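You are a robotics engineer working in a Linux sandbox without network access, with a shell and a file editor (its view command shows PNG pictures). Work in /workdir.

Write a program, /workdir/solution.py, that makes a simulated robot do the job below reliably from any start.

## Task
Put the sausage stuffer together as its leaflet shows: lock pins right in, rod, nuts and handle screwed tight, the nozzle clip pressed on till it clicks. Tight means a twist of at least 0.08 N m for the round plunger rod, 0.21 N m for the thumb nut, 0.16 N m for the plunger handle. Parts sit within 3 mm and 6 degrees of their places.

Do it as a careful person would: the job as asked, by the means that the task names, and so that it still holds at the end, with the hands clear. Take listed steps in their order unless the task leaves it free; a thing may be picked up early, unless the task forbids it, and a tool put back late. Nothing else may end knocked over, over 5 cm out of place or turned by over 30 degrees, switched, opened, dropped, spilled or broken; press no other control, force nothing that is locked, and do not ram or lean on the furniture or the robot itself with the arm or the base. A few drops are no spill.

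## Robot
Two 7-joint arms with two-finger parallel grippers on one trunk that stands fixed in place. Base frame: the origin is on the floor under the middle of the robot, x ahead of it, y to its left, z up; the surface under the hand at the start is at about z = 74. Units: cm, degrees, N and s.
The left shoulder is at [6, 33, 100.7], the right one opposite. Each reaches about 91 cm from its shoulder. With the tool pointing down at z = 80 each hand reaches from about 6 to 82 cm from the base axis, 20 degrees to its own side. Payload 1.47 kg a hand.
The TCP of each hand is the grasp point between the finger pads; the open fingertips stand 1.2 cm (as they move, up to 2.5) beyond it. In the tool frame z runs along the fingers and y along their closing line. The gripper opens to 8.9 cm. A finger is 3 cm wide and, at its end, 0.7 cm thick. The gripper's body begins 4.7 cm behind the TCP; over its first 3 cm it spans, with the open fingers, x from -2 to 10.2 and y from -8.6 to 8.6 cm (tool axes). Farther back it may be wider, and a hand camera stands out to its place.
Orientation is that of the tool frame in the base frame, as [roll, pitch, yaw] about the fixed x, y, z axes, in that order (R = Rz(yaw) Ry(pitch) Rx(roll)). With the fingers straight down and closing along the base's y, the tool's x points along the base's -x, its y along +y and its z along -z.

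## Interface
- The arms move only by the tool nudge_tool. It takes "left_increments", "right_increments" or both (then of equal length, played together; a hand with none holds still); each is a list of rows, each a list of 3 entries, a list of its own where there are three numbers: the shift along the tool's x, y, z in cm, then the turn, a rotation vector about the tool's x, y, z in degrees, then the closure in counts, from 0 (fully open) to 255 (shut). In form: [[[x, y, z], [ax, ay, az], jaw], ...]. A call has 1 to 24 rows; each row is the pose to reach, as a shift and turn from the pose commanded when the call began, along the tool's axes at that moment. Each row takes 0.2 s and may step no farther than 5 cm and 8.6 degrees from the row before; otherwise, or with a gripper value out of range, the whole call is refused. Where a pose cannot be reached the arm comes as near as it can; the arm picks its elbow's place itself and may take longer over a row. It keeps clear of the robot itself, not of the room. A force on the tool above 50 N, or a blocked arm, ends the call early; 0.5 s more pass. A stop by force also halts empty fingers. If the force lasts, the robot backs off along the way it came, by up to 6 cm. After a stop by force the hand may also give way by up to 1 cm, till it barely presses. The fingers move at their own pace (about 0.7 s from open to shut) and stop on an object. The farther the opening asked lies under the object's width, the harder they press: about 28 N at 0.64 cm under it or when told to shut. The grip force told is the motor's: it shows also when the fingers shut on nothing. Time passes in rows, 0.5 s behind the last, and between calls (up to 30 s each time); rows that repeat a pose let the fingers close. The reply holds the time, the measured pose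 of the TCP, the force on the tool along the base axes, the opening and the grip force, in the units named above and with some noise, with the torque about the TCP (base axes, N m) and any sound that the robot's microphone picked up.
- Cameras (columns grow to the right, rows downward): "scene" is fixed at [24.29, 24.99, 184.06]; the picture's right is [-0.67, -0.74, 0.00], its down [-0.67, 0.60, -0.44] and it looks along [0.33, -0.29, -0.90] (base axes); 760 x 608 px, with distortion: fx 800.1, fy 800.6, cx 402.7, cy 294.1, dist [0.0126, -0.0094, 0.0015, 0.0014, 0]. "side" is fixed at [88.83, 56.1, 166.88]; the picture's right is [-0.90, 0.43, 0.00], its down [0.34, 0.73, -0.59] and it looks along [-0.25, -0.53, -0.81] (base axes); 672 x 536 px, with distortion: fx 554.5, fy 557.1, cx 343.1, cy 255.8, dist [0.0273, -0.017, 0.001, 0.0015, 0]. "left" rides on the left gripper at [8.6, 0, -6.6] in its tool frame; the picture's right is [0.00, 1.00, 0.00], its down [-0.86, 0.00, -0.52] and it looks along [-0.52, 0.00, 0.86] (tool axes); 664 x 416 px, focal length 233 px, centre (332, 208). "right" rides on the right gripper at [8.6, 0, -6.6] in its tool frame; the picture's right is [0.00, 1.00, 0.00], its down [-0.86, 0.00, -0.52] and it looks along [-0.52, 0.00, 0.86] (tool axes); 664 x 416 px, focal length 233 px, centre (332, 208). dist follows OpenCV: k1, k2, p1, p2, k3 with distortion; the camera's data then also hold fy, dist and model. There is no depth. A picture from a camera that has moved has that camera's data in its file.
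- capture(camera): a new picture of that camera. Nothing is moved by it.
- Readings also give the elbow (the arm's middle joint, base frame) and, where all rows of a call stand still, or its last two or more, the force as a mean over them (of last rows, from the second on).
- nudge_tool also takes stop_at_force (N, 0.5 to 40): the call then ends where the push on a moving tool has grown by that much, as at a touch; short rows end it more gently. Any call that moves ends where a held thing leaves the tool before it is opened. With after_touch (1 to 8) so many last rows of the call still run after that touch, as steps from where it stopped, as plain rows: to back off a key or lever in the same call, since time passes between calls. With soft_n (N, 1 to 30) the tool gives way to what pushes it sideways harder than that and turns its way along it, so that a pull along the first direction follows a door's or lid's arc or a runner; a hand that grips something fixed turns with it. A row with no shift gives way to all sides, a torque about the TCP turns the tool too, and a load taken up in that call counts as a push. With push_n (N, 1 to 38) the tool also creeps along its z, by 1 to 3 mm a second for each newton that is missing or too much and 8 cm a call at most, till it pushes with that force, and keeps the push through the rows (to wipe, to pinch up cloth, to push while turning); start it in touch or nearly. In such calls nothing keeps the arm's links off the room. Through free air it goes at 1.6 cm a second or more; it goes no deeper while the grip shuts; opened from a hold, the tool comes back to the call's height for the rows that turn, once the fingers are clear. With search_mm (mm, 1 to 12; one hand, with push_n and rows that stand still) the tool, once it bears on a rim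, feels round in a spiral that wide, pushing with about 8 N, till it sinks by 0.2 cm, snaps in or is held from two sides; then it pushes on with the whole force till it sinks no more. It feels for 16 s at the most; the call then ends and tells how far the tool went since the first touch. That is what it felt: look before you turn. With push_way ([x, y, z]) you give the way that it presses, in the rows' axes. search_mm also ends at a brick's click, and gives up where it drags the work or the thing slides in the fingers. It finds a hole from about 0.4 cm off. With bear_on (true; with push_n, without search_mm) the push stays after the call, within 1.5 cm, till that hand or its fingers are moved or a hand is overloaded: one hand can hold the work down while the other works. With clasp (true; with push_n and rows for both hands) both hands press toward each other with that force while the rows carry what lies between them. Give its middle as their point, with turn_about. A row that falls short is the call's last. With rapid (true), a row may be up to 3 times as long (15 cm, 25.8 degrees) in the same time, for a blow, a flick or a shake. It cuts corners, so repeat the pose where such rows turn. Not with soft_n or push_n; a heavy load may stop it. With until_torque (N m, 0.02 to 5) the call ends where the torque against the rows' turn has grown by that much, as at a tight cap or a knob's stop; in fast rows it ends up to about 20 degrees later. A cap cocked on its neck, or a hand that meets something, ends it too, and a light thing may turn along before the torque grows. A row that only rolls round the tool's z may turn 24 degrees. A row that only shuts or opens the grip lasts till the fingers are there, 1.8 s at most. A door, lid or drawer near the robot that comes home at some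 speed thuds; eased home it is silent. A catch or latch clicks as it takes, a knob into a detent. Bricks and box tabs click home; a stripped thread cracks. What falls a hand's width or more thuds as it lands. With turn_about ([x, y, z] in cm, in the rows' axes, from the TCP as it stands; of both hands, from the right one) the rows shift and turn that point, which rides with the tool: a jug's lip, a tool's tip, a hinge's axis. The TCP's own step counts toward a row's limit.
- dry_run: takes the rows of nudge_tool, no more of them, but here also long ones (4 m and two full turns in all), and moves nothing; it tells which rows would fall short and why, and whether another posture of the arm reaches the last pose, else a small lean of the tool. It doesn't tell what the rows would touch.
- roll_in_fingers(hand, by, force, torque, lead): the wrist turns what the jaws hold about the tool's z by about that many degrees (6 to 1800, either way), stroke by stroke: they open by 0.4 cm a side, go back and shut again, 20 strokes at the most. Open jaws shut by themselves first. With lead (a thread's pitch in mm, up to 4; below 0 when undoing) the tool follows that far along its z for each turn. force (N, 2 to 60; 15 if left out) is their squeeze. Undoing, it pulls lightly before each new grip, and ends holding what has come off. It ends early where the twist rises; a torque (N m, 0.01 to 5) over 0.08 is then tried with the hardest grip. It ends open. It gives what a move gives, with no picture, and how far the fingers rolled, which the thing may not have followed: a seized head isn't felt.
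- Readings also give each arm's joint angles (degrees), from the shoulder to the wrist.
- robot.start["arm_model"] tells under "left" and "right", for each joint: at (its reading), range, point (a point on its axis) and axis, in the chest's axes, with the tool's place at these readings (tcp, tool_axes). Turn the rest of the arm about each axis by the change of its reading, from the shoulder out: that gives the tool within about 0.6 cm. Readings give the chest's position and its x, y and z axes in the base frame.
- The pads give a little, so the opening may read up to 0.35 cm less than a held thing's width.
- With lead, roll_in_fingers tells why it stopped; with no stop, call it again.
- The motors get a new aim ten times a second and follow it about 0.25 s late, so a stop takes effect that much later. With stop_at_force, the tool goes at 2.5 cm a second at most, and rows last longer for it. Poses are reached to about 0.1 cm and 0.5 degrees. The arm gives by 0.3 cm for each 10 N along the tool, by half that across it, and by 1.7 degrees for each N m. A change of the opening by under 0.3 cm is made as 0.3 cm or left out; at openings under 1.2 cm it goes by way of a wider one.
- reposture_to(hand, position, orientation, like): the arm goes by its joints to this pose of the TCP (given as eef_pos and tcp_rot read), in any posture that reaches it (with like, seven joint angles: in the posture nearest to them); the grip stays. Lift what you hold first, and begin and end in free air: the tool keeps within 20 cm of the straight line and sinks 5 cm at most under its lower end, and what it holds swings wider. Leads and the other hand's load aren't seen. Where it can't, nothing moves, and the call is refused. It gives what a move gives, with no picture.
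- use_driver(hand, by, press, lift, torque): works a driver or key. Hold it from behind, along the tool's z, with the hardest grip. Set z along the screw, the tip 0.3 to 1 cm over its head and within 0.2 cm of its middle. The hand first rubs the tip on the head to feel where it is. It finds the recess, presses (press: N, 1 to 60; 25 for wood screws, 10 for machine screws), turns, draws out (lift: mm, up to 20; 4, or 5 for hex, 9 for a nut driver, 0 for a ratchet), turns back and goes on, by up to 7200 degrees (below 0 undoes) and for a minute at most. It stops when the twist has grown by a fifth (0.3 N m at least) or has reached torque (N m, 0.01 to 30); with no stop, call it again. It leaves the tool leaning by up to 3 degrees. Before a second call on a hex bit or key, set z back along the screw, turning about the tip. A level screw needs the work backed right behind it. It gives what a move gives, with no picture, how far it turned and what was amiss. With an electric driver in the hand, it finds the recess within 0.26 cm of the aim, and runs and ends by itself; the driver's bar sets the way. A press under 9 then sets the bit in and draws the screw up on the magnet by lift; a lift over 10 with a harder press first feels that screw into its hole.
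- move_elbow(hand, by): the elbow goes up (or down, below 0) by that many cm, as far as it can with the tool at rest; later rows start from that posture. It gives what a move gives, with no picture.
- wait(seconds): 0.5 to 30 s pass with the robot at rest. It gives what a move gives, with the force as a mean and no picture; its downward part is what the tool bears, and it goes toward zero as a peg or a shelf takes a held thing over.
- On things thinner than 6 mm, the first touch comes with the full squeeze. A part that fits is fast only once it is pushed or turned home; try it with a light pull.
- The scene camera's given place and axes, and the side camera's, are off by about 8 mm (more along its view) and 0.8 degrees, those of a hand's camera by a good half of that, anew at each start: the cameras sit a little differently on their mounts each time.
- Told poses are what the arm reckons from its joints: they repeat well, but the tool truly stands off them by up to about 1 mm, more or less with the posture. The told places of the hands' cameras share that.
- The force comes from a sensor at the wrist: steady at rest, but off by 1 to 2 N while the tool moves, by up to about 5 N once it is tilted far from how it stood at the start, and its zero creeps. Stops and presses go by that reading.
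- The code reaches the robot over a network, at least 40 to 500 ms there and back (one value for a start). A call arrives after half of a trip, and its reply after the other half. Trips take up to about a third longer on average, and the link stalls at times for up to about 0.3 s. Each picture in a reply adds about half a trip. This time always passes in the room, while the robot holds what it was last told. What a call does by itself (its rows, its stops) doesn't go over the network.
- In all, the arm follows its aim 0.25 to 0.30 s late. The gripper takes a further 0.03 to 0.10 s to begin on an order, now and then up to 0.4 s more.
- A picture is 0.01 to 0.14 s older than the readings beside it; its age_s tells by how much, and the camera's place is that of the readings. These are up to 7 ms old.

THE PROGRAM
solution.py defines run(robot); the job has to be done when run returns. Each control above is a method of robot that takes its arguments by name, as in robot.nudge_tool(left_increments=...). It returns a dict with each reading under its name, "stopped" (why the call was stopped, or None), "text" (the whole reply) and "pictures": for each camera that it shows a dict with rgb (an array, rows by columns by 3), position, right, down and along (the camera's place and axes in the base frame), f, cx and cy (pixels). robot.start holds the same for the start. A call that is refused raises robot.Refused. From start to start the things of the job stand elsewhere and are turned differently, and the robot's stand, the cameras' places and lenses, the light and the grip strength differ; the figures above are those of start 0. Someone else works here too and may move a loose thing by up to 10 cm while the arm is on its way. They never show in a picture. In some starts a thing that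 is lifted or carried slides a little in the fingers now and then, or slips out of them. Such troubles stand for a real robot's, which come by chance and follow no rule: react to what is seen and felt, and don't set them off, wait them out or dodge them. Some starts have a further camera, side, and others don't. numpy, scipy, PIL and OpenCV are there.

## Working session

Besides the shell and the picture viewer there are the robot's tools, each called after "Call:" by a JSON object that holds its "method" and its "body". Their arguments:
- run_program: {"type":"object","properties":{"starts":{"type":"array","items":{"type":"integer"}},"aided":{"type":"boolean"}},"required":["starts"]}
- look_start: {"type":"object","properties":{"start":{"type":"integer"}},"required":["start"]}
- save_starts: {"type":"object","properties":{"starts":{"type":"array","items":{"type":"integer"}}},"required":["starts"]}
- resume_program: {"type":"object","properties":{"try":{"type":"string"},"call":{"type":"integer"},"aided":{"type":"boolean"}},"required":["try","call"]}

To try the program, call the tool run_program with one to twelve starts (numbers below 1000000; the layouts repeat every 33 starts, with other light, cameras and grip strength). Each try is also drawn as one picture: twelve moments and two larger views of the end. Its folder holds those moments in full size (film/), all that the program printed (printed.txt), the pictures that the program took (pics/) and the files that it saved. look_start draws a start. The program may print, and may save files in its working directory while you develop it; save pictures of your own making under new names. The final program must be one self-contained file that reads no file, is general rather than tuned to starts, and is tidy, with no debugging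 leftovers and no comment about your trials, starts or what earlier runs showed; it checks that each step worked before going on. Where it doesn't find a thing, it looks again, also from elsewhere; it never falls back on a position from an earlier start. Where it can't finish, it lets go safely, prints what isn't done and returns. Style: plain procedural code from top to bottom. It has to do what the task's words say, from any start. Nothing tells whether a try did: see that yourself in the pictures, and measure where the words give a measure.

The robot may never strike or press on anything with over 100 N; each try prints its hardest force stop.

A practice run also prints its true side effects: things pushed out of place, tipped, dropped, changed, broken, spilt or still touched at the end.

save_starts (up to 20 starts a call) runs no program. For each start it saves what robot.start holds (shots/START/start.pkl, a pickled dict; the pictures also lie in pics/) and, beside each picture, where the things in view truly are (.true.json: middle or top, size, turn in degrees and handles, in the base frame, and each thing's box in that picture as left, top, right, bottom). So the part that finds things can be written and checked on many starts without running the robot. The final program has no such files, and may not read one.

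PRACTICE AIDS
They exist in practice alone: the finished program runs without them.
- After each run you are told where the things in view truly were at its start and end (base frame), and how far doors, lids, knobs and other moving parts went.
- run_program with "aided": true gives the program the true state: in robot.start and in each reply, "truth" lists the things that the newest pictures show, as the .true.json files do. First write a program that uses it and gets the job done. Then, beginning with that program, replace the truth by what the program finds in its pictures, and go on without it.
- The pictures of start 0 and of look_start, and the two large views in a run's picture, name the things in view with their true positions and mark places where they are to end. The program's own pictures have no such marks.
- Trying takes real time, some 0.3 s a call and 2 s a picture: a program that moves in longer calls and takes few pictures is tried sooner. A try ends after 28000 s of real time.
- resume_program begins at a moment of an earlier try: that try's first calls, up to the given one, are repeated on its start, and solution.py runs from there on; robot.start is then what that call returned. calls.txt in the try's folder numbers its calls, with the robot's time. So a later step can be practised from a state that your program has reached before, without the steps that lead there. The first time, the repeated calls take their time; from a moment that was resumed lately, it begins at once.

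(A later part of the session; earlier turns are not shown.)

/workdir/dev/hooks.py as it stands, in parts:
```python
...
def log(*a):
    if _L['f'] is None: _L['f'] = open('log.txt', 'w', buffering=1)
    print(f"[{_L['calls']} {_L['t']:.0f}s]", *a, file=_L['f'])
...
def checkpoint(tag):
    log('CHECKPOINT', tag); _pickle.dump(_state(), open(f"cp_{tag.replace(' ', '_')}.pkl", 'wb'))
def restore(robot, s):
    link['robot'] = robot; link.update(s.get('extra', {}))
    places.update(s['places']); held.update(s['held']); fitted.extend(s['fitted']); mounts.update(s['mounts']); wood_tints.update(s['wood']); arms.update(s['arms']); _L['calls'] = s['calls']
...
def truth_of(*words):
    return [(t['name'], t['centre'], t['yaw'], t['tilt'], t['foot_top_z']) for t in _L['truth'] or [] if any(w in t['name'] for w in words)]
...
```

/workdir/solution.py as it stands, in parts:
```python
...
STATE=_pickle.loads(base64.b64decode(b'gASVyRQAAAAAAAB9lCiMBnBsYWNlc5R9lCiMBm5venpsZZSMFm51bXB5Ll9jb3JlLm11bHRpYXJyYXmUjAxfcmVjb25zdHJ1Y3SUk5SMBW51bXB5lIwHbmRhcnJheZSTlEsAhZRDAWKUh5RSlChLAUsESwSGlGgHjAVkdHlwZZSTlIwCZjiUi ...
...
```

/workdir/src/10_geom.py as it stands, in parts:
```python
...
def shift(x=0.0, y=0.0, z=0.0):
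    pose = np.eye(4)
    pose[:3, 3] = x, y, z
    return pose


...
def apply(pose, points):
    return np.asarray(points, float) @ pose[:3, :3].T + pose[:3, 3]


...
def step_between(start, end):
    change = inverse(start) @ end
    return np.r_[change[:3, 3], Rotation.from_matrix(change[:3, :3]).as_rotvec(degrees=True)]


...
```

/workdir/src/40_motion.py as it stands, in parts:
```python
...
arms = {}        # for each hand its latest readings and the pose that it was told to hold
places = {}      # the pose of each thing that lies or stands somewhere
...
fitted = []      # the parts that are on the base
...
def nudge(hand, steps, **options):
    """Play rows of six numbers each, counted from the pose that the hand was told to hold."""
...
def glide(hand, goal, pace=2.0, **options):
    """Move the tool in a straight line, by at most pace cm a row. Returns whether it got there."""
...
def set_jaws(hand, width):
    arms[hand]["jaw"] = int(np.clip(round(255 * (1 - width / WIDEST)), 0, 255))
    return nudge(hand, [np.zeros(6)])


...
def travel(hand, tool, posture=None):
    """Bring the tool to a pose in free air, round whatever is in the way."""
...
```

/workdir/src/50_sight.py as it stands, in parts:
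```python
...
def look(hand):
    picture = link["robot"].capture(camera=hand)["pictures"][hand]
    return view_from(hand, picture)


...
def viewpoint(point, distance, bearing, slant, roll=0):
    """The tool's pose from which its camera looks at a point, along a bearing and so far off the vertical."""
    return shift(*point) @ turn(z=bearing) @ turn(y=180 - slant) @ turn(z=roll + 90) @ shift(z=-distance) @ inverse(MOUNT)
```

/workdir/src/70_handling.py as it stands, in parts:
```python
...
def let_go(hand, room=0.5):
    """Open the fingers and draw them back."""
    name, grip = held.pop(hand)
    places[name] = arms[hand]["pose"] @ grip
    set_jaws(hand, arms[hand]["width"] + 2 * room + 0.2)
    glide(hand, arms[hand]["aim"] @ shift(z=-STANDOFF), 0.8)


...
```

```bash
cd /workdir; cat dev/common.py dev/exp2.py dev/hooks.py dev/build.py dev/l.sh dev/lib.py dev/v.py dev/truthpose.py dev/tr.py; cat tmp/t4.py
```

```text
def begin_aided(robot):
    link['robot']=robot; take_readings(robot.start); _L['truth']=robot.start['truth']
    for h in HANDS: learn_wood(h,robot.start['pictures'][h])
    P=truth_poses(robot.start['truth']); places.update(P); places.update(truth_fixtures(P))
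    views=calibration_views('left')+calibration_views('right')
    calibrate(views)
    Q=truth_poses(robot.start['truth'],True)
    for n in ('handle','clip'):
        a=refit(n,views); places[n]=Q[n]; b=refit(n,views); places[n]=max(a,b,key=lambda r:r[1])[0]
    checkpoint('cal')
def fetch(name,hands=HANDS):
    g=choose_grip(name,lambda h,g: seating(h,name,g)[0],hands)
    take(name,g); hand=g['hand']
    cost,goal,posture=seating(hand,name,dict(g,grip=held[hand][1]))
    return hand,goal,posture
def aim_over(hand,name,goal,posture,target,up,rel=None):
    """hover so that the part is `up` short of goal, look, correct; returns the corrected goal"""
    way=places['base'][:3,:3]@way_of(name)
    rel=inverse(places[target])@goal
    travel(hand,shift(*-(up+0.8)*way)@goal@inverse(held[hand][1]),posture)
    for k in range(2):
        glide(hand,shift(*-up*way)@goal@inverse(held[hand][1]),0.5)
        v=look(hand); check_grip(v)
        refit_machine(v)
        if target!='base': places[target]=refit(target,[v],(0.15,0.15,0,0,0,0))[0]
        goal=places[target]@rel
        log('err',_v(step_between(shift(*-up*way)@goal,arms[hand]['pose']@held[hand][1])),truth_of(kind_of(name)))
    return goal,way
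def report(hand,*names):
    v=look(hand); refit_machine(v)
    for n in names:
        pose,share=refit(n,[v],(0.3,0.3,0.3,2,2,0)); places[n]=pose
        log('REPORT',n,'off seat',_v(step_between(seat_of(n),pose)[:3]),'tilt',round(angle_between(pose[:3,2],Z),1),truth_of(kind_of(n)))
def clamp_plan(hand):
    sweep=moved_solids(joined(tube(1.5,9,20),tube(4,20,23),tube(8,23,28),tube(12,28,60))['solids'],places['base'])
    best=np.inf,None,None
    for g in grips_of('base',places['base'],[((0,0,7.9),Y,8.0,0.44,1.1,0)]):
        c=g['cost']+crowding(sweep,[g['tool']],8.88)
        if c<best[0]:
            t,q=taking(hand,'base',g,('piston','seal'))
            if c+t<best[0]: best=c+t,g,q
    log('clamp',best[0],_p(best[1]['tool']))
    return dict(best[1],hand=hand,posture=best[2])
def st(hand,a='piston',b='rod'):
    look(hand); t=truth_of(a)[0]; u=truth_of(b)[-1]; log('   ',t[1:],u[1:],'rel',(u[2]-t[2])%360)
def off(hand,name,goal): log('  at',_v(step_between(goal,arms[hand]['pose']@held[hand][1])))
def tool_for(hand,goal,way,up): return shift(*-up*way)@goal@inverse(held[hand][1])
def align(hand,name,goal,up,target='base',n=2):
    way=places['base'][:3,:3]@way_of(name); rel=inverse(places[target])@goal
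    for k in range(n):
        glide(hand,tool_for(hand,goal,way,up),0.7,stop_at_force=4)
        v=look(hand); check_grip(v); refit_machine(v)
        if target!='base': places[target]=refit(target,[v],(0.15,0.15,0,0,0,0))[0]
        goal=places[target]@rel
        log('err',_v(step_between(shift(*-up*way)@goal,arms[hand]['pose']@held[hand][1])),truth_of(kind_of(name)))
    glide(hand,tool_for(hand,goal,way,up),0.7)
    return goal,way
def run(robot):
    restore(robot,STATE); hand='left'; name='post 2'
    for name in ('pin 1','pin 2'):
        hand,goal,posture=fetch(name); way=places['base'][:3,0]
        travel(hand,tool_for(hand,goal,way,2.8),posture)
        goal,way=align(hand,name,goal,2.0)
        checkpoint(name+'_over')
        glide(hand,tool_for(hand,goal,way,0),0.1,stop_at_force=4); off(hand,name,goal)
        look(hand); log(truth_of('pin'))
        checkpoint(name+'_on')
        tool=arms[hand]['aim']; held.pop(hand)
        set_jaws(hand,3.0); glide(hand,shift(*-3*way)@tool,0.7); set_jaws(hand,0); look(hand); log(truth_of('pin'))
        corner=max((apply(tool,(s*1.5,0,fingertip(0))) for s in SIDES),key=lambda p:p@way)
        push=shift(*apply(seat_of(name),(0,0,0.2))-corner)@tool
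        glide(hand,shift(*-2.3*way)@push,0.5,stop_at_force=4)
        glide(hand,shift(*0.4*way)@push,0.12,stop_at_force=10); log('short',_v(push[:3,3]-arms[hand]['pose'][:3,3]))
        glide(hand,shift(*-2*way+3*Z)@push,0.7); look(hand); log(truth_of('pin','base'))
        places[name]=seat_of(name); fitted.append(name)
        checkpoint(name+'_done')


# ================= development hooks (never in the final file)
import warnings; warnings.filterwarnings('ignore')
import time as _time, pickle as _pickle, sys as _sys, traceback as _tb, os as _os
np.set_printoptions(precision=2, suppress=True, linewidth=200)
_L = {'f': None, 'calls': 0, 'pics': 0, 't': 0, 'truth': None, 'last': None}
def log(*a):
    if _L['f'] is None: _L['f'] = open('log.txt', 'w', buffering=1)
    print(f"[{_L['calls']} {_L['t']:.0f}s]", *a, file=_L['f'])
def say(*a): log('##', *a)
def _state(): return {'places': dict(places), 'held': dict(held), 'fitted': list(fitted), 'mounts': dict(mounts), 'wood': dict(wood_tints), 'arms': {h: dict(a) for h, a in arms.items()}, 'calls': _L['calls'], 'extra': {k: v for k, v in link.items() if k != 'robot'}}
def checkpoint(tag):
    log('CHECKPOINT', tag); _pickle.dump(_state(), open(f"cp_{tag.replace(' ', '_')}.pkl", 'wb'))
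def restore(robot, s):
    link['robot'] = robot; link.update(s.get('extra', {}))
    places.update(s['places']); held.update(s['held']); fitted.extend(s['fitted']); mounts.update(s['mounts']); wood_tints.update(s['wood']); arms.update(s['arms']); _L['calls'] = s['calls']
def _p(T): return ' '.join(f'{v:.2f}' for v in T[:3, 3]) + ' | ' + ' '.join(f'{v:.1f}' for v in Rotation.from_matrix(T[:3, :3]).as_euler('xyz', degrees=True))
def _v(v, d=2): return ' '.join(f'{x:.{d}f}' for x in v)
_order = order
def order(control, **kw):
    try: r = _order(control, **kw)
    except Exception as e:
        _L['calls'] += 1; log('REFUSED', control, e); raise
    _L['calls'] += 1; _L['t'] = r['t']; _L['last'] = r
    hands = [h for h in HANDS if kw.get('hand') == h or h + '_increments' in kw] or [_L.get('hand', 'left')]
    _L['hand'] = hands[0]
    extra = [f'{k}: {r[k]}' for k in r if not k.startswith(('left_', 'right_', 'chest', 'left joints', 'right joints')) and k not in ('t', 'text', 'truth', 'pictures', 'stopped', 'hardest press of base, trunk or arm so far')]
    opts = {k: v for k, v in kw.items() if not k.endswith('_increments') and k not in ('hand', 'position', 'orientation', 'like')}
    for h in hands:
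        a = arms[h]; rows = kw.get(h + '_increments')
        log(control[:5], h[0], (f'{len(rows)}r j{rows[-1][2]}' if rows else ''), opts or '', _p(a['pose']), 'F', _v(a['force'], 1), 'T', _v(a['torque']), 'w', a['width'], a['squeeze'], 'q', _v(a['joints'], 0), 'ey', round(r[h + '_elbow'][1]),
            ('dq %.0f' % abs(a['joints'] - kw['like']).max() if 'like' in kw else ''), ('STOP ' + r['stopped'].replace('stopped in ', '').replace('the force on the tool changed by as much', 'force')[:110]) if r['stopped'] else '', extra or '')
    return r
_view_from = view_from
def view_from(hand, picture):
    v = _view_from(hand, picture); _L['pics'] += 1; v['id'] = f"v{_L['calls']:04d}"
    cv2.imwrite(f"{v['id']}{hand[0]}.png", picture['rgb'][:, :, ::-1])
    _pickle.dump({'hand': hand, 'tool': v['tool'], 'width': v['width'], 'robot': v['robot'], 'pic': {k: x for k, x in picture.items() if k != 'rgb'}, 'state': _state(), 'truth': _L['truth']}, open(f"{v['id']}{hand[0]}.pkl", 'wb'))
    return v
def look(hand):
    r = link['robot'].capture(camera=hand); _L['calls'] += 1; _L['truth'] = r.get('truth')
    log('look', hand)
    return view_from(hand, r['pictures'][hand])
def truth_of(*words):
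    return [(t['name'], t['centre'], t['yaw'], t['tilt'], t['foot_top_z']) for t in _L['truth'] or [] if any(w in t['name'] for w in words)]
_refit = refit
def refit(name, views, *a, **k):
    pose, share = _refit(name, views, *a, **k)
    log('refit', name, _p(pose), 'moved', _v(apply(pose, middle_of(name)) - apply(places[name], middle_of(name))), f'share {share:.2f}')
    return pose, share
_refit_held = refit_held
def refit_held(view, *a, **k):
    pose, share = _refit_held(view, *a, **k); name, g = held[view['hand']]
    c = shift(z=fingertip(view['width']) - 0.8)
    log('held', name, 'change', _v(step_between(c, pose @ inverse(g) @ c)), f'share {share:.2f}')
    return pose, share
_refit_machine = refit_machine
def refit_machine(view):
    b = places['base']; s = _refit_machine(view); log('machine moved', _v(step_between(b, places['base'])), f'share {s:.2f}'); return s
_calibrate = calibrate
def calibrate(views):
    s = _calibrate(views); log('calibrated', round(s, 2), len(views), *[h + ' ' + _v(step_between(MOUNT, mounts[h])) for h in HANDS], 'base', _p(places['base'])); return s
_choose_grip = choose_grip
def choose_grip(name, *a, **k):
    t = _time.process_time(); g = _choose_grip(name, *a, **k)
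    log('grip', name, None if g is None else (g['hand'], _p(g['tool']), round(g['total'], 2)), f'cpu {_time.process_time() - t:.1f}'); return g
import sys,glob,base64,pickle
# usage: build.py final | build.py dev [exp.py] [checkpoint.pkl]
src=''.join(open(f).read() for f in sorted(glob.glob('/workdir/src/*.py')))
if sys.argv[1]=='dev':
    src+=open('/workdir/dev/hooks.py').read()+'\n'+open('/workdir/dev/truthpose.py').read()
    for a in sys.argv[2:]:
        if a.endswith('.pkl'):
            raw=open(a,'rb').read(); src+=f"\nimport base64\nSTATE=_pickle.loads(base64.b64decode({base64.b64encode(raw)!r}))\n"; print('resume at call',pickle.loads(raw)['calls'])
        else: src+='\n'+open(a).read()
    src+='''
_run=run
def run(robot):
    t=_time.time()
    try: _run(robot)
    except BaseException: log(_tb.format_exc()); print(_tb.format_exc()[-700:])
    log('END real',round(_time.time()-t),'cpu',round(_time.process_time()))
'''
open('/workdir/solution.py','w').write(src); compile(src,'s','exec'); print(len(src.splitlines()),'lines')
#!/bin/bash
# compact log: l.sh RUN [from] [to]
f=$(ls -d /workdir/runs/$1*)/log.txt
awk -v a=${2:-0} -v b=${3:-99999} '{n=substr($1,2)+0} $1 ~ /^\[[0-9]/ {on=(n>=a && n<=b)} on' $f | grep -v ' look \| repos ' | sed -E 's/ q( -?[0-9]+){7} ey -?[0-9]+//; s/np.float64//; s/stop_at_force/saf/; s/ +$//' | cut -c1-${W:-210}
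import sys,pickle,glob,json,time,os
sys.path.insert(0,'/workdir/dev')
for f in sorted(glob.glob('/workdir/src/*.py')): exec(compile(open(f).read(),f,'exec'))
np.set_printoptions(precision=2,suppress=True,linewidth=170)
def load_cp(f):
    s=pickle.load(open(glob.glob(f)[0],'rb'))
    for D,k in ((places,'places'),(held,'held'),(mounts,'mounts'),(wood_tints,'wood'),(arms,'arms')): D.clear(); D.update(s[k])
    fitted[:]=s['fitted']; link.update(s.get('extra',{}))
def who(tool,width,without=()):
    r=sorted((round(float(hand_gap(solids_of([n]),tool,width)),2),n) for n in places if n not in without)
    return r[:2]
# usage: v.py RUN "ids" [cols] [size] [names for overlay/crop, comma separated; '-' none] [raw]
exec(open('/workdir/dev/lib.py').read())
def load_view(run,i,after=False):
    f=glob.glob(f'{run}/v{int(i):04d}?.pkl')[0]; d=pickle.load(open(f,'rb')); s=d['state']
    for D,k in ((places,'places'),(held,'held'),(mounts,'mounts'),(wood_tints,'wood'),(arms,'arms')): D.clear(); D.update(s[k])
    fitted[:]=s['fitted']; link.update(s.get('extra',{}))
    pic=dict(d['pic'],rgb=cv2.imread(f[:-3]+'png')[:,:,::-1].copy())
    v=make_view(d['hand'],pic,d['tool'],d['width']); v['robot']=d['robot']; v['rgb']=pic['rgb']; v['name']=str(i); v['truth']=d['truth']
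    return v
def tile(v,items,size=520,draw=True,pad=14,gain=None):
    E=[outline(v,m,p,o) for m,p,o in items]; E=[e for e in E if len(e['pixels'])>2]
    if E:
        px=np.vstack([e['pixels'] for e in E]); lo=px.min(0)-pad; hi=px.max(0)+pad
    else: lo=np.zeros(2); hi=np.array([664,416.])
    s=size/max(hi-lo); M=np.array([[s,0,-lo[0]*s],[0,s,-lo[1]*s]])
    im=cv2.warpAffine(v['rgb'][:,:,::-1],M,(int((hi-lo)[0]*s),int((hi-lo)[1]*s)),flags=cv2.INTER_CUBIC)
    im=(255*(im/255.*(gain or min(2.5,215/np.percentile(im,98)))).clip(0,1)**0.8).astype(np.uint8)
    for e in E if draw else ():
        miss,cl=match_edges(v,e,2)
        for q,m,c in zip(e['pixels'],miss,cl): cv2.circle(im,tuple(((q-lo)*s*4).astype(int)),5,(0,255,0) if abs(m)<1 and c>0.25 else (255,0,255),-1,cv2.LINE_AA,2)
    if v['tool'][0,0]<0.3: im=im[::-1,::-1].copy()
    cv2.putText(im,v['name'],(4,16),0,0.5,(0,255,255),1); return im
def sheet(tiles,cols,out='/workdir/tmp/a.png'):
    rows=[]
    for i in range(0,len(tiles),cols):
        r=tiles[i:i+cols]; H=max(t.shape[0] for t in r); rows.append(np.hstack([cv2.copyMakeBorder(t,0,H-t.shape[0],0,2,0) for t in r]))
    W=max(r.shape[1] for r in rows); cv2.imwrite(out,np.vstack([cv2.copyMakeBorder(r,0,2,0,W-r.shape[1],0) for r in rows]))
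def items_of(v,names):
    it=[]
    fingers=moved_solids(joined(pad_shape(v['width']),linkage_shape(v['width']))['solids'],v['tool'])
    for n in names:
        if n in places: it.append((shape_of(n),places[n],np.vstack([solids_of(o for o in places if o!=n),v['robot']])))
        for h,(m,g) in held.items():
            if m==n: it.append((shape_of(n),(v['tool'] if h==v['hand'] else arms[h]['pose'])@g,np.vstack([solids_of(places),fingers])))
    return it
if __name__=='__main__':
    a=sys.argv; run=glob.glob('/workdir/runs/'+a[1]+'*')[0]; cols=int(a[3]) if len(a)>3 else 3; size=int(a[4]) if len(a)>4 else 520
    names=a[5].split(',') if len(a)>5 else []
    T=[]
    for i in a[2].split():
        v=load_view(run,i); T.append(tile(v,items_of(v,names),size,draw=len(a)<7))
    sheet(T,cols)
NAMES={'stuffer base':'base','yellow gasket':'gasket','white piston':'piston','blue seal':'seal','steel barrel':'barrel','square post':'post','lock pin':'pin','red crossbar':'crossbar','white nozzle':'nozzle','thumb nut':'nut','round plunger rod':'rod','plunger handle':'handle','nozzle clip':'clip'}
def truth_poses(T,flip=False):
    P={}; cnt={}
    for t in sorted(T,key=lambda t:-t['centre'][1]):
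        if t['name'] not in NAMES: continue
        k=NAMES[t['name']]; n=k
        if k in('post','pin','nut'): cnt[k]=cnt.get(k,0)+1; n=f'{k} {cnt[k]}'
        R=turn(z=t['yaw']+90)
        if k in('handle','clip') and t['tilt']>45: R=R@turn(y=-90 if flip else 90)
        if k=='crossbar' or k=='post': R=turn(z=wrapped(t['yaw']+90,180))
        mid=np.array([0,0,3.7]) if k=='base' else middle_of(k)
        P[n]=shift(*t['centre'])@R@shift(*-mid)
        if k in('base','piston','barrel','nut','crossbar') and t['foot_top_z'][0]<74.1: P[n][2,3]=BENCH
    return P
def truth_fixtures(P):
    g,s=P['gasket'][:3,3],P['seal'][:3,3]; m=(g*1.06+s*0.94)/2
    F={'rails':shift(m[0],m[1],BENCH)@turn(z=heading(g-s)-90)}
    if 'rod' in P: F['rack']=shift(*P['rod'][:2,3],BENCH)@turn(z=heading(P['post 1'][:3,0]))
    if 'nozzle' in P: F['cradle']=shift(z=-2.8)@P['nozzle']
    b=P['base'][:3,3]
    F['leaflet']=shift(b[0]+10.5,b[1],BENCH)
    return F
import pickle, json, glob, numpy as np
def truth(n):
    T=[]
    for f in sorted(glob.glob(f'/workdir/shots/{n}/pics/*.true.json')):
        for t in json.load(open(f))['things']:
            if not any(u['name']==t['name'] and u['centre']==t['centre'] for u in T): T.append(t)
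    return T
exec(open('/workdir/dev/lib.py').read())
exec(open('/workdir/dev/truthpose.py').read())
from tr import truth
def load_start(n):
    s=pickle.load(open(f'shots/{n}/start.pkl','rb')); take_readings(s)
    P=truth_poses(truth(n)); places.clear(); places.update(P); places.update(truth_fixtures(P))
if __name__=='__main__':
  for n in range(33):
    load_start(n); t=time.time()
    g=base_goal(); sw=swept_by_base(g); t1=time.time()-t
    print(n,len(places),places['base'][:2,3],round(heading(places['base'][:3,0])),'->',g[:2,3],in_the_way(sw,2.2),in_the_way(sw,0.8),round(t1,1))
```

View /workdir/start0/pics/000_scene.png

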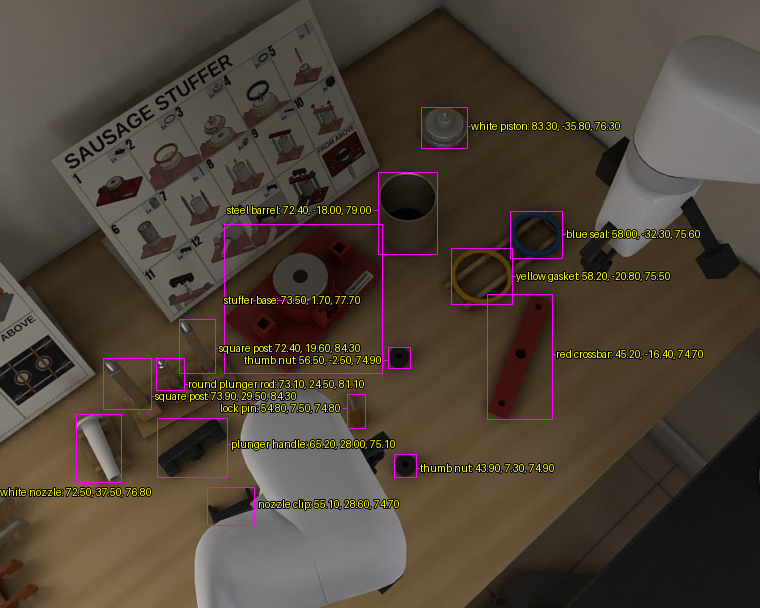

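```bash
cd /workdir; W=250 dev/l.sh 019 | tail -75; ls runs; ls runs/019_start8 shots/8
```

```text
[271 0s] grip pin 1 ('left', '49.05 18.26 76.97 | 180.0 15.0 172.2', (4.47)) cpu 0.3
[272 394s] nudge l 1r j156  60.32 9.48 92.65 | 179.3 16.5 90.6 F 0.0 -0.4 -0.2 T 0.06 -0.01 -0.01 w 3.44 0.1
[277 403s] refit pin 1 48.44 18.35 74.81 | 0.0 0.0 -5.9 moved -0.02 0.10 -0.00 share 0.90
[278 404s] nudge l 1r j156  47.98 18.38 80.87 | -179.9 15.1 174.0 F 0.1 0.0 0.0 T 0.00 0.02 -0.01 w 3.44 0.1
[279 406s] nudge l 8r j156 {'saf': 8} 49.05 18.26 76.98 | -179.9 15.0 174.0 F 0.4 0.0 0.1 T 0.01 0.06 -0.01 w 3.44 0.0
[280 408s] nudge l 1r j255  49.03 18.26 76.97 | -179.9 15.0 174.0 F 0.2 0.0 -0.2 T 0.01 0.04 0.00 w 1.89 28.1
[281 409s] nudge l 3r j255  49.05 18.26 79.00 | -179.9 15.0 174.0 F 0.1 0.3 -1.5 T -0.04 -0.01 -0.01 w 1.89 27.9
[282 409s] held pin 1 change 0.01 0.02 -0.01 -0.00 0.57 0.34 share 0.92
[285 418s] nudge l 2r j255 {'saf': 4} 54.53 9.14 78.57 | -118.3 7.6 -165.8 F -0.5 -0.4 -0.5 T 0.04 -0.03 0.08 w 1.89 27.9
[286 418s] held pin 1 change 0.06 0.01 -0.06 0.03 0.26 -0.09 share 0.78
[286 418s] machine moved -0.06 -0.04 0.00 0.00 -0.00 -0.10 share 0.75
[286 418s] err -0.02 -0.01 0.10 -0.18 0.23 0.07 [('lock pin', [56.6, 7.3, 77.6], -89.0, 90, [76.3, 78.8]), ('lock pin', [45.1, 9.1, 74.8], -72.0, 90, [74.0, 75.6])]
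[287 419s] nudge l 1r j255 {'saf': 4} 54.51 9.04 78.55 | -118.3 7.6 -165.9 F -0.4 -0.3 -0.6 T 0.03 -0.03 0.06 w 1.89 27.9
[288 419s] held pin 1 change 0.03 0.02 -0.04 -0.15 0.07 -0.90 share 0.81
[288 419s] machine moved -0.00 -0.00 0.01 0.00 -0.00 -0.00 share 0.77
[288 419s] err -0.09 -0.03 0.03 -0.28 0.38 0.93 [('lock pin', [56.6, 7.2, 77.5], -89.0, 90, [76.3, 78.8]), ('lock pin', [45.1, 9.1, 74.8], -72.0, 90, [74.0, 75.6])]
[289 420s] nudge l 1r j255  54.61 9.01 78.59 | -118.3 8.7 -165.9 F -0.4 -0.2 -0.4 T 0.05 -0.02 0.06 w 1.89 27.7
[289 420s] CHECKPOINT pin 1_over
[290 425s] nudge l 20r j255 {'saf': 4} 56.55 9.06 78.58 | -118.3 8.8 -165.8 F -0.6 0.5 -0.4 T 0.09 0.00 0.08 w 1.89 27.5
[290 425s]   at -0.02 -0.03 0.03 0.01 -0.28 -0.04
[291 425s] [('lock pin', [58.6, 7.2, 77.6], -91.0, 91, [76.3, 78.9]), ('lock pin', [45.1, 9.1, 74.8], -72.0, 90, [74.0, 75.6])]
[291 425s] CHECKPOINT pin 1_on
[292 426s] nudge l 1r j169  56.57 9.00 78.69 | -118.2 8.8 -165.8 F -1.9 -0.3 2.7 T 0.05 0.01 0.10 w 2.96 0.0
[293 428s] nudge l 5r j169  53.53 9.03 78.61 | -118.3 8.9 -165.8 F 1.0 -0.1 2.6 T 0.06 -0.04 0.03 w 2.96 0.1
[294 429s] nudge l 1r j255  53.59 9.04 78.55 | -118.5 8.4 -165.9 F -0.5 -0.3 0.0 T 0.04 -0.03 0.07 w 0.0 23.1
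[295 429s] [('lock pin', [58.6, 7.2, 77.5], -90.0, 96, [76.0, 79.0]), ('lock pin', [45.1, 9.1, 74.8], -72.0, 90, [74.0, 75.6])]
[296 430s] nudge l 2r j255 {'saf': 4} 52.81 8.90 78.66 | -118.5 8.5 -165.9 F -0.3 -0.3 0.1 T 0.05 -0.02 0.06 w 0.0 23.0
[297 434s] nudge l 23r j255 {'saf': 10} 54.31 8.96 78.71 | -118.4 8.5 -166.0 F -1.7 -0.1 0.9 T 0.01 -0.05 0.08 w 0.0 22.4  STOP row 17 (left hand): force as was asked; the commanded pose now lies on the row's line, as far along as the too ["stopped i
[297 434s] short 0.86 -0.02 -0.11
[298 436s] nudge l 5r j255  53.15 8.90 81.55 | -118.2 8.9 -166.0 F -0.4 -0.2 0.0 T 0.04 -0.02 0.05 w 0.0 22.7
[299 436s] [('stuffer base', [60.7, -0.9, 77.7], -89.0, 0, [74.0, 81.4]), ('lock pin', [59.1, 7.2, 77.5], -90.0, 94, [76.1, 78.9]), ('lock pin', [45.1, 9.1, 74.8], -72.0, 90, [74.0, 75.6])]
[299 436s] CHECKPOINT pin 1_done
[299 436s] grip pin 2 ('right', '43.81 8.65 76.97 | 180.0 -15.0 -161.7', (3.57)) cpu 0.2
[301 440s] nudge r 1r j156  34.01 -31.31 103.96 | 180.0 0.2 -0.2 F 0.0 -0.3 -0.3 T 0.05 0.00 0.01 w 3.4 0.0
[303 444s] refit pin 2 42.65 8.29 74.81 | 0.0 -0.0 20.1 moved -0.03 0.09 -0.00 share 0.78
[304 445s] nudge r 1r j156  44.75 9.06 80.85 | -179.8 -14.9 -160.1 F 0.3 -0.2 -0.8 T 0.02 0.05 0.00 w 3.4 0.0
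[305 447s] nudge r 8r j156 {'saf': 8} 43.82 8.76 76.97 | -179.8 -14.9 -160.1 F -0.2 -0.5 -0.7 T 0.07 -0.01 -0.01 w 3.4 0.1
[306 448s] nudge r 1r j255  43.83 8.77 77.00 | -179.8 -14.9 -160.1 F -0.1 -0.4 -0.5 T 0.08 -0.02 -0.01 w 1.89 28.4
[307 450s] nudge r 3r j255  43.76 8.74 79.00 | -179.8 -14.9 -160.1 F -0.1 -0.2 -1.2 T 0.01 0.01 0.00 w 1.89 27.4
[308 450s] held pin 2 change -0.04 0.03 0.03 -0.04 1.29 -0.44 share 0.87
[313 462s] nudge r 2r j255 {'saf': 4} 55.19 -11.10 78.79 | 119.9 -7.0 -167.9 F -0.6 2.6 -1.5 T -0.07 -0.01 0.03 w 1.89 29.0
[314 462s] held pin 2 change 0.01 0.03 -0.01 -0.03 -0.18 0.22 share 0.78
[314 462s] machine moved 0.18 0.03 -0.02 0.00 0.00 -0.42 share 0.66
[314 462s] err -0.14 0.05 0.12 0.04 0.31 0.01 [('lock pin', [59.1, 7.2, 77.5], -90.0, 94, [76.1, 78.9]), ('lock pin', [56.5, -9.2, 77.7], -90.0, 91, [76.4, 79.0])]
[315 463s] nudge r 1r j255 {'saf': 4} 55.33 -11.01 78.73 | 119.9 -6.9 -167.9 F -0.5 2.3 -1.5 T -0.04 -0.01 0.03 w 1.89 28.2
[316 463s] held pin 2 change -0.00 0.01 -0.00 -0.01 0.10 0.27 share 0.74
[316 463s] machine moved 0.02 0.00 0.05 0.00 0.00 -0.14 share 0.68
[316 463s] err -0.00 0.01 0.01 0.01 0.49 -0.10 [('lock pin', [59.1, 7.2, 77.5], -90.0, 94, [76.1, 78.9]), ('lock pin', [56.6, -9.1, 77.6], -90.0, 91, [76.3, 78.8])]
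[317 464s] nudge r 1r j255  55.33 -11.03 78.75 | 120.2 -6.5 -168.4 F -0.6 2.4 -1.5 T -0.06 -0.01 0.01 w 1.89 27.8
[317 464s] CHECKPOINT pin 2_over
[318 469s] nudge r 20r j255 {'saf': 4} 57.32 -10.97 78.74 | 120.2 -6.5 -168.4 F -0.2 3.9 -2.6 T -0.04 0.01 0.03 w 1.89 27.9
[318 469s]   at 0.01 0.01 -0.03 -0.20 -0.14 0.06
[319 469s] [('lock pin', [59.1, 7.2, 77.5], -90.0, 94, [76.1, 78.9]), ('lock pin', [58.6, -9.1, 77.6], -89.0, 91, [76.3, 78.9])]
[319 469s] CHECKPOINT pin 2_on
[320 470s] nudge r 1r j169  57.35 -11.00 78.81 | 120.1 -6.4 -168.4 F -0.9 2.8 1.3 T -0.04 -0.05 -0.02 w 2.92 0.1
[321 472s] nudge r 5r j169  54.32 -11.04 78.83 | 120.2 -6.4 -168.5 F 0.6 1.2 2.2 T -0.09 -0.07 0.00 w 2.92 0.0
[322 473s] nudge r 1r j255  54.31 -11.03 78.74 | 120.2 -6.5 -168.4 F -0.5 2.5 -0.7 T -0.09 -0.02 0.03 w 0.0 20.0
[323 473s] [('lock pin', [59.1, 7.2, 77.5], -90.0, 94, [76.1, 78.9]), ('lock pin', [58.6, -9.0, 77.4], -92.0, 96, [76.0, 78.9])]
[324 474s] nudge r 2r j255 {'saf': 4} 54.30 -11.41 79.25 | 120.3 -6.4 -168.5 F -0.4 2.4 -1.2 T -0.03 0.01 0.03 w 0.0 19.9
[325 478s] nudge r 23r j255 {'saf': 10} 55.59 -11.47 79.26 | 120.0 -7.1 -167.9 F -2.1 1.4 0.1 T -0.05 -0.01 0.04 w 0.0 20.0  STOP row 16 (right hand): force as was asked; the commanded pose now lies on the row's line, as far along as the to ["stopped
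[325 478s] short 1.03 0.07 -0.02
[326 479s] nudge r 5r j255  54.60 -11.35 82.17 | 120.0 -5.9 -168.5 F -0.3 2.6 -0.9 T -0.07 0.00 0.05 w 0.0 20.3
[327 479s] [('stuffer base', [60.7, -0.9, 77.7], -89.0, 0, [74.0, 81.4]), ('lock pin', [59.1, 7.2, 77.5], -90.0, 94, [76.1, 78.9]), ('lock pin', [59.2, -9.0, 77.5], -92.0, 94, [76.1, 78.9])]
[327 479s] CHECKPOINT pin 2_done
[327 479s] END real 158 cpu 4
003_start0
004_start2
005_start2
005_start5
005_start9
006_start8
007_start8
008_start8
009_start8
010_start8
011_start8
012_start8
013_start8
014_start8
015_start8
016_start8
017_start8
018_start8
019_start8
runs/019_start8:
calls.txt
cp_pin_1_done.pkl
cp_pin_1_on.pkl
cp_pin_1_over.pkl
cp_pin_2_done.pkl
cp_pin_2_on.pkl
cp_pin_2_over.pkl
film
film.png
log.txt
pics
printed.txt
solution.py
v0277l.pkl
v0277l.png
v0282l.pkl
v0282l.png
v0286l.pkl
v0286l.png
v0288l.pkl
v0288l.png
v0291l.pkl
v0291l.png
v0295l.pkl
v0295l.png
v0299l.pkl
v0299l.png
v0303r.pkl
v0303r.png
v0308r.pkl
v0308r.png
v0314r.pkl
v0314r.png
v0316r.pkl
v0316r.png
v0319r.pkl
v0319r.png
v0323r.pkl
v0323r.png
v0327r.pkl
v0327r.png

shots/8:
pics
start.pkl
```

```bash
cd /workdir; cat > dev/exp2.py <<'E'
def run(robot):
    restore(robot,STATE); hand='left'; name='pin 1'
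    way=places['base'][:3,0]; tool=arms[hand]['aim']
    for d in (0.2,0.4,0.55,0.7,0.85,1.0,1.15,1.3,1.45,1.6):
        r=nudge(hand,[step_between(arms[hand]['aim'],shift(*d*way)@tool)]*3)
        look(hand); log(d,truth_of('pin')[0])
        if np.linalg.norm(arms[hand]['force'])>22: break
    checkpoint('pushed')
E
python3 dev/build.py dev dev/common.py dev/exp2.py runs/019_start8/cp_pin_1_on.pkl
```

```text
resume at call 291
1409 lines
```

Call:
{"method": "resume_program", "body": {"try": "019_start8", "call": 291, "aided": true}}

```text
start 8: the program ran to its end; ended at 438 s after 20 calls; force stops 0; side effects: stuffer base is still touched; stuffer pin0 is still touched; picture: runs/020_start8/film.png
truly, at the start (base frame, cm): stuffer base middle [64.7, -1.8, 77.7], turned -88.0 degrees; yellow gasket middle [46.8, -21.9, 75.5], turned -89.0 degrees; white piston middle [77.7, -36.5, 76.3], turned 137.0 degrees; blue seal middle [47.0, -33.4, 75.6], turned -89.0 degrees; steel barrel middle [72.5, -21.4, 79.0], turned -95.0 degrees; square post middle [73.2, 25.0, 84.3], turned -92.0 degrees; lock pin middle [51.5, 10.1, 74.8], turned -97.0 degrees; square post middle [72.9, 15.0, 84.3], turned -92.0 degrees; lock pin middle [50.0, 2.2, 74.8], turned -73.0 degrees; red crossbar middle [62.6, -26.7, 74.7], turned -93.0 degrees; white nozzle middle [54.0, 35.0, 76.8], turned -125.0 degrees; thumb nut middle [45.6, -4.8, 74.9], turned 36.0 degrees; thumb nut middle [49.8, -12.8, 74.9], turned -94.0 degrees; round plunger rod middle [73.0, 20.0, 81.1], turned -92.0 degrees; plunger handle middle [64.7, 18.5, 75.1], turned -76.0 degrees; nozzle clip middle [40.8, 20.2, 74.7], turned -23.0 degrees
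truly, at the end (base frame, cm): stuffer base middle [60.7, -0.9, 77.7], turned -89.0 degrees; yellow gasket middle [60.7, -0.9, 80.3], turned -166.0 degrees; white piston middle [60.7, -0.8, 83.7], turned -75.0 degrees; blue seal middle [60.7, -0.9, 82.8], turned 135.0 degrees; steel barrel middle [60.6, -0.9, 85.6], turned -75.0 degrees; square post middle [60.6, 7.3, 85.0], turned -89.0 degrees; lock pin middle [59.2, 7.2, 77.6], turned -90.0 degrees; square post middle [60.8, -9.1, 85.0], turned -89.0 degrees; lock pin middle [45.1, 9.1, 74.8], turned -72.0 degrees; red crossbar middle [62.6, -26.7, 74.7], turned -93.0 degrees; white nozzle middle [54.0, 35.0, 76.8], turned -125.0 degrees; thumb nut middle [45.6, -4.8, 74.9], turned 36.0 degrees; thumb nut middle [49.8, -12.8, 74.9], turned -94.0 degrees; round plunger rod middle [60.7, -0.8, 91.2], turned -158.0 degrees; plunger handle middle [64.7, 18.5, 75.1], turned -76.0 degrees; nozzle clip middle [40.8, 20.2, 74.7], turned -23.0 degrees
```

```bash
cd /workdir; W=250 dev/l.sh 020
```

```text
[292 426s] nudge l 3r j255  56.77 9.04 78.59 | -118.3 8.8 -165.8 F -0.9 0.8 -0.3 T 0.06 -0.03 0.11 w 1.89 27.8
[293 426s] 0.2 ('lock pin', [58.9, 7.2, 77.6], -91.0, 91, [76.3, 78.9])
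[294 428s] nudge l 3r j255  56.96 9.09 78.59 | -118.3 8.8 -165.8 F -0.4 0.2 -0.5 T 0.05 -0.03 0.09 w 1.89 27.8
[295 428s] 0.4 ('lock pin', [59.1, 7.2, 77.6], -91.0, 91, [76.3, 78.9])
[296 429s] nudge l 3r j255  57.09 9.06 78.56 | -118.3 8.7 -165.8 F -0.6 0.3 -0.6 T 0.04 -0.02 0.08 w 1.89 27.7
[297 429s] 0.55 ('lock pin', [59.2, 7.2, 77.6], -91.0, 91, [76.3, 78.9])
[298 430s] nudge l 3r j255  57.12 9.06 78.56 | -118.3 8.7 -165.9 F -3.4 0.9 0.7 T 0.07 -0.02 0.11 w 1.89 28.0
[299 430s] 0.7 ('lock pin', [59.2, 7.2, 77.6], -91.0, 91, [76.3, 78.9])
[300 432s] nudge l 3r j255  57.13 9.07 78.56 | -118.3 8.5 -166.1 F -7.7 1.7 3.0 T 0.05 0.04 0.05 w 1.89 27.9
[301 432s] 0.85 ('lock pin', [59.2, 7.2, 77.6], -91.0, 91, [76.3, 78.8])
[302 433s] nudge l 3r j255  57.14 9.07 78.56 | -118.3 8.4 -166.1 F -10.1 2.5 4.2 T 0.07 0.06 0.06 w 1.89 27.9
[303 433s] 1.0 ('lock pin', [59.2, 7.2, 77.6], -91.0, 91, [76.3, 78.8])
[304 434s] nudge l 3r j255  57.14 9.07 78.56 | -118.4 8.3 -166.2 F -12.2 3.4 5.2 T 0.05 0.09 0.05 w 1.89 28.1
[305 434s] 1.15 ('lock pin', [59.2, 7.2, 77.6], -91.0, 91, [76.3, 78.8])
[306 436s] nudge l 3r j255  57.18 9.09 78.58 | -118.4 8.2 -166.3 F -16.8 4.3 7.0 T 0.04 0.13 0.04 w 1.89 28.2
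[307 436s] 1.3 ('lock pin', [59.2, 7.2, 77.6], -91.0, 91, [76.3, 78.8])
[308 437s] nudge l 3r j255  57.18 9.09 78.58 | -118.4 8.1 -166.4 F -18.7 4.9 7.8 T 0.01 0.16 0.02 w 1.89 28.1
[309 437s] 1.45 ('lock pin', [59.2, 7.2, 77.6], -91.0, 91, [76.3, 78.8])
[310 438s] nudge l 3r j255  57.19 9.09 78.58 | -118.4 8.0 -166.4 F -21.0 5.8 9.0 T 0.04 0.19 0.03 w 1.89 28.5
[311 438s] 1.6 ('lock pin', [59.2, 7.2, 77.6], -90.0, 91, [76.3, 78.8])
[311 438s] CHECKPOINT pushed
[311 438s] END real 43 cpu 1
```

```bash
cd /workdir; python3 dev/v.py 020 "293 311" 2 640 "pin 1" raw; ls runs/020_start8/film | head -20; cat start0/pics/000_scene.true.json | head -c 1500
```

```text
00_391s.png
01_391s.png
02_413s.png
03_413s.png
04_413s.png
05_413s.png
06_436s.png
07_436s.png
08_436s.png
09_436s.png
10_438s.png
11_438s.pngcat: start0/pics/000_scene.true.json: No such file or directory
```

View /workdir/tmp/a.png

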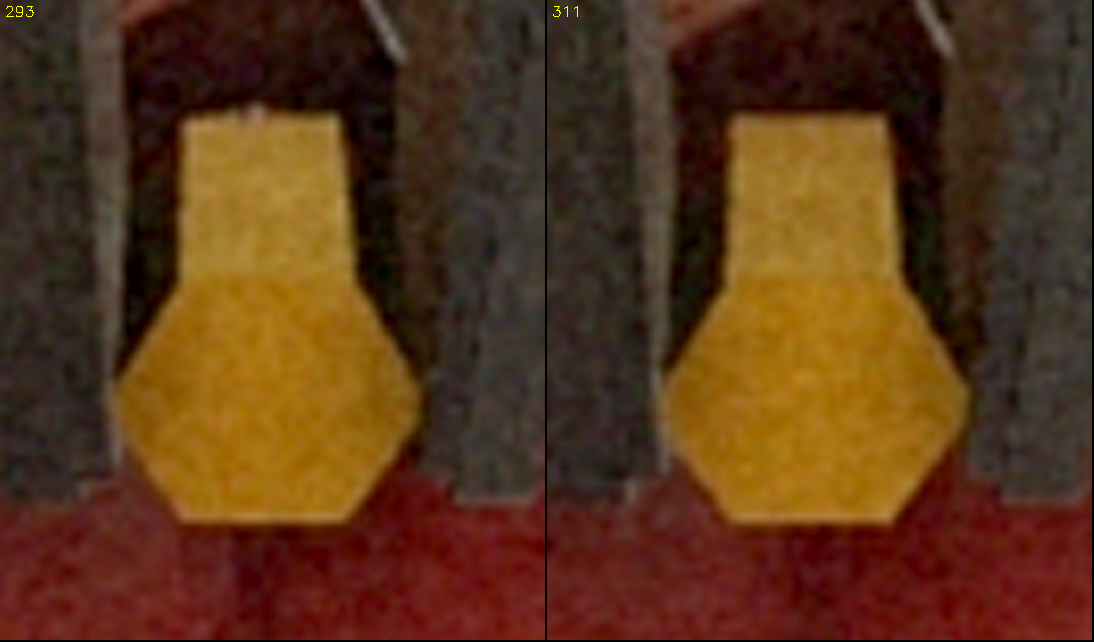

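```bash
cd /workdir; ls tmp pics | head -80; ls runs/003_start0 | head -60
```

```text
pics:

tmp:
D.pkl
a.png
b.png
t1.py
t2.py
t3.py
t4.py
t5.py
t6.py
t7.py
t8.py
base_a.pkl
base_a.png
base_b.pkl
base_b.png
base_c.pkl
base_c.png
base_d.pkl
base_d.png
calls.txt
film
film.png
handle_a.pkl
handle_a.png
leaf_a.pkl
leaf_a.png
leaf_b.pkl
leaf_b.png
leaf_c.pkl
leaf_c.png
nozzle_a.pkl
nozzle_a.png
pics
pins_a.pkl
pins_a.png
printed.txt
rack_a.pkl
rack_a.png
solution.py
```

```bash
cd /workdir; python3 -c "
import cv2,numpy as np
ims=[cv2.imread(f'runs/003_start0/leaf_{k}.png') for k in 'abc']
ims=[cv2.resize(i[::-1,::-1],None,fx=1.5,fy=1.5,interpolation=cv2.INTER_CUBIC) for i in ims]
cv2.imwrite('tmp/a.png',np.vstack(ims))"
```

```text
(no output)
```

View /workdir/tmp/a.png

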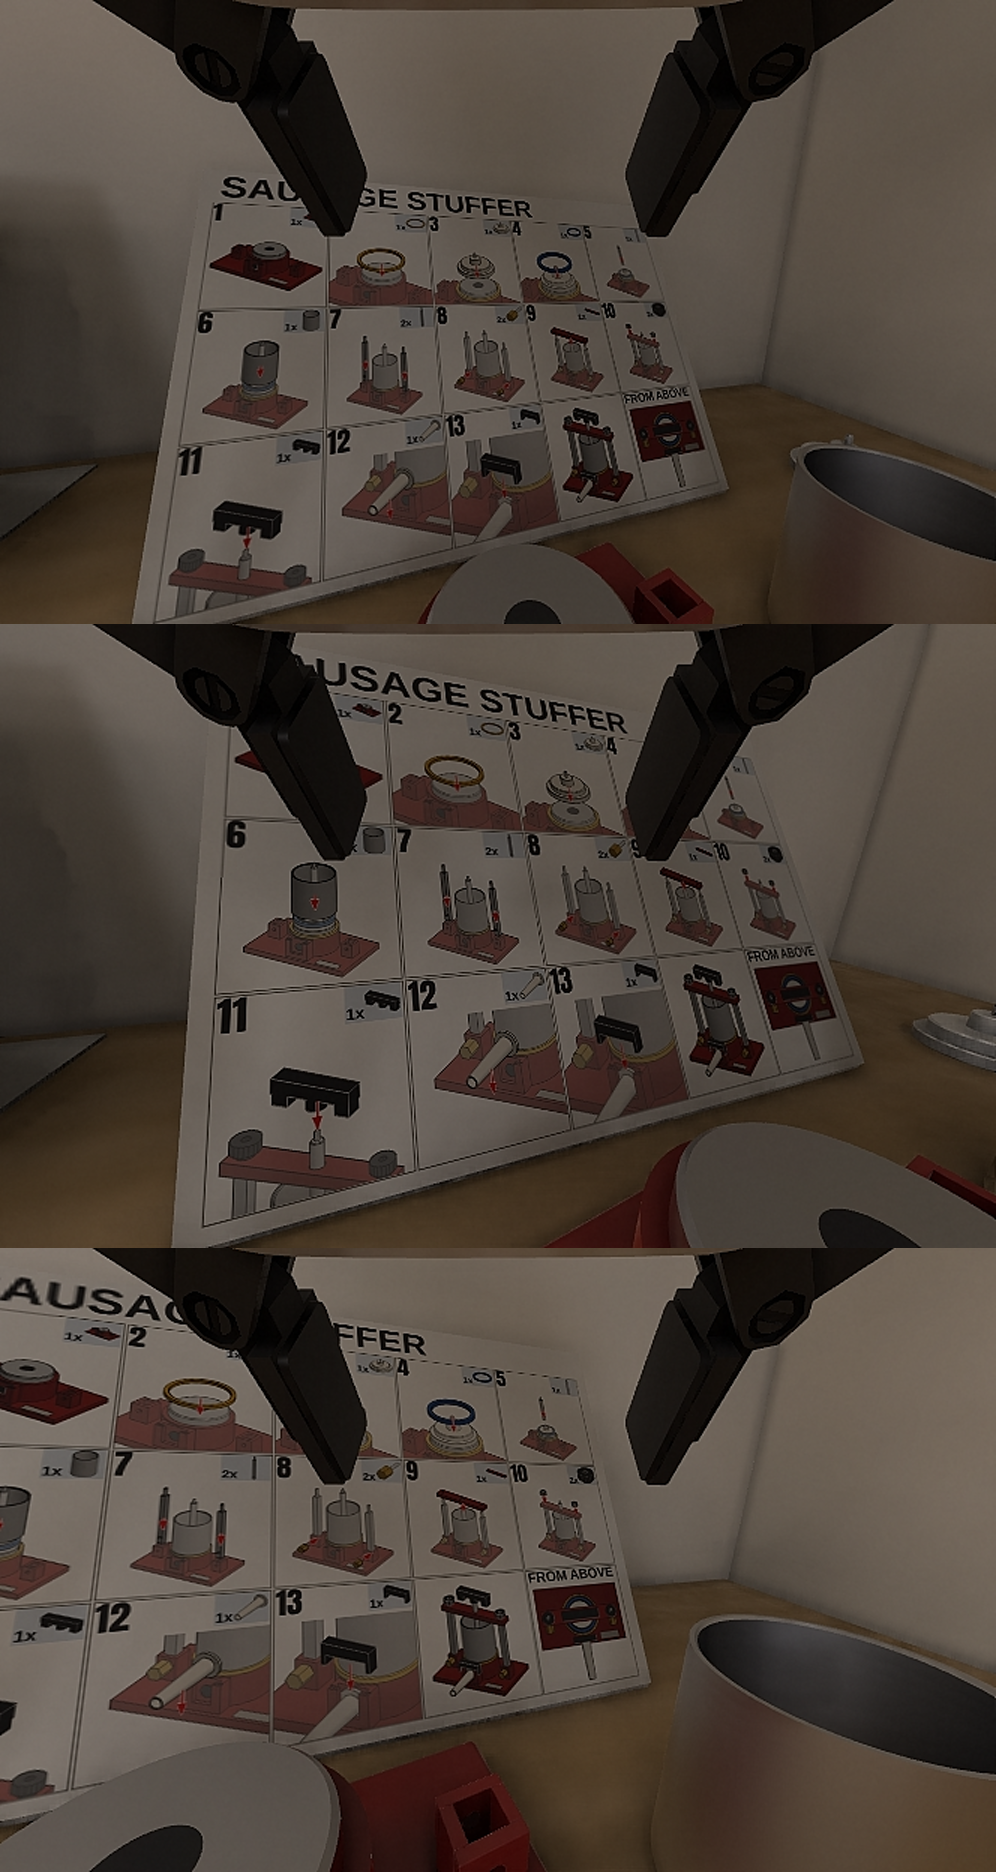

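```bash
cd /workdir; python3 -c "
import cv2,numpy as np
def c(k,x,y,w,h):
    i=cv2.imread(f'runs/003_start0/leaf_{k}.png')[::-1,::-1][y:y+h,x:x+w]
    i=cv2.resize(i,None,fx=6,fy=6,interpolation=cv2.INTER_LANCZOS4); return (255*(i/np.percentile(i,99)).clip(0,1)**0.7).astype(np.uint8)
cv2.imwrite('tmp/b.png',np.vstack([c('c',55,205,230,110),c('c',215,190,230,110)]))"
cat > dev/exp2.py <<'E'
def run(robot):
    restore(robot,STATE); hand='left'; name='pin 1'
    way=places['base'][:3,0]
    glide(hand,shift(*-1.0*way)@arms[hand]['aim'],0.3)
    let_go(hand); set_jaws(hand,8.8); fitted.append(name)
    point=apply(places['base'],(-1,8.2,3.6))
    for bearing,slant,dist in ((-90,55,13),(-90,65,15),(-130,55,15),(-70,50,13)):
        try:
            travel(hand,viewpoint(point,dist,bearing,slant)); look(hand)
        except Trouble as e: log(e)
E
python3 dev/build.py dev dev/common.py dev/exp2.py runs/020_start8/cp_pushed.pkl
```

```text
resume at call 311
1411 lines
```

Call:
{"method": "resume_program", "body": {"try": "020_start8", "call": 311, "aided": true}}

```text
start 8: the program ran to its end; ended at 446 s after 6 calls; force stops 0; side effects: none; picture: runs/021_start8/film.png
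truly, at the start (base frame, cm): stuffer base middle [64.7, -1.8, 77.7], turned -88.0 degrees; yellow gasket middle [46.8, -21.9, 75.5], turned -89.0 degrees; white piston middle [77.7, -36.5, 76.3], turned 137.0 degrees; blue seal middle [47.0, -33.4, 75.6], turned -89.0 degrees; steel barrel middle [72.5, -21.4, 79.0], turned -95.0 degrees; square post middle [73.2, 25.0, 84.3], turned -92.0 degrees; lock pin middle [51.5, 10.1, 74.8], turned -97.0 degrees; square post middle [72.9, 15.0, 84.3], turned -92.0 degrees; lock pin middle [50.0, 2.2, 74.8], turned -73.0 degrees; red crossbar middle [62.6, -26.7, 74.7], turned -93.0 degrees; white nozzle middle [54.0, 35.0, 76.8], turned -125.0 degrees; thumb nut middle [45.6, -4.8, 74.9], turned 36.0 degrees; thumb nut middle [49.8, -12.8, 74.9], turned -94.0 degrees; round plunger rod middle [73.0, 20.0, 81.1], turned -92.0 degrees; plunger handle middle [64.7, 18.5, 75.1], turned -76.0 degrees; nozzle clip middle [40.8, 20.2, 74.7], turned -23.0 degrees
truly, at the end (base frame, cm): stuffer base middle [60.7, -0.9, 77.7], turned -89.0 degrees; yellow gasket middle [60.7, -0.9, 80.3], turned -166.0 degrees; white piston middle [60.7, -0.8, 83.7], turned -75.0 degrees; blue seal middle [60.7, -0.9, 82.8], turned 135.0 degrees; steel barrel middle [60.6, -0.9, 85.6], turned -75.0 degrees; square post middle [60.6, 7.3, 85.0], turned -89.0 degrees; lock pin middle [59.2, 7.2, 77.5], turned -90.0 degrees; square post middle [60.8, -9.1, 85.0], turned -89.0 degrees; lock pin middle [45.1, 9.1, 74.8], turned -72.0 degrees; red crossbar middle [62.6, -26.7, 74.7], turned -93.0 degrees; white nozzle middle [54.0, 35.0, 76.8], turned -125.0 degrees; thumb nut middle [45.6, -4.8, 74.9], turned 36.0 degrees; thumb nut middle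 [49.8, -12.8, 74.9], turned -94.0 degrees; round plunger rod middle [60.7, -0.8, 91.2], turned -158.0 degrees; plunger handle middle [64.7, 18.5, 75.1], turned -76.0 degrees; nozzle clip middle [40.8, 20.2, 74.7], turned -23.0 degrees
```

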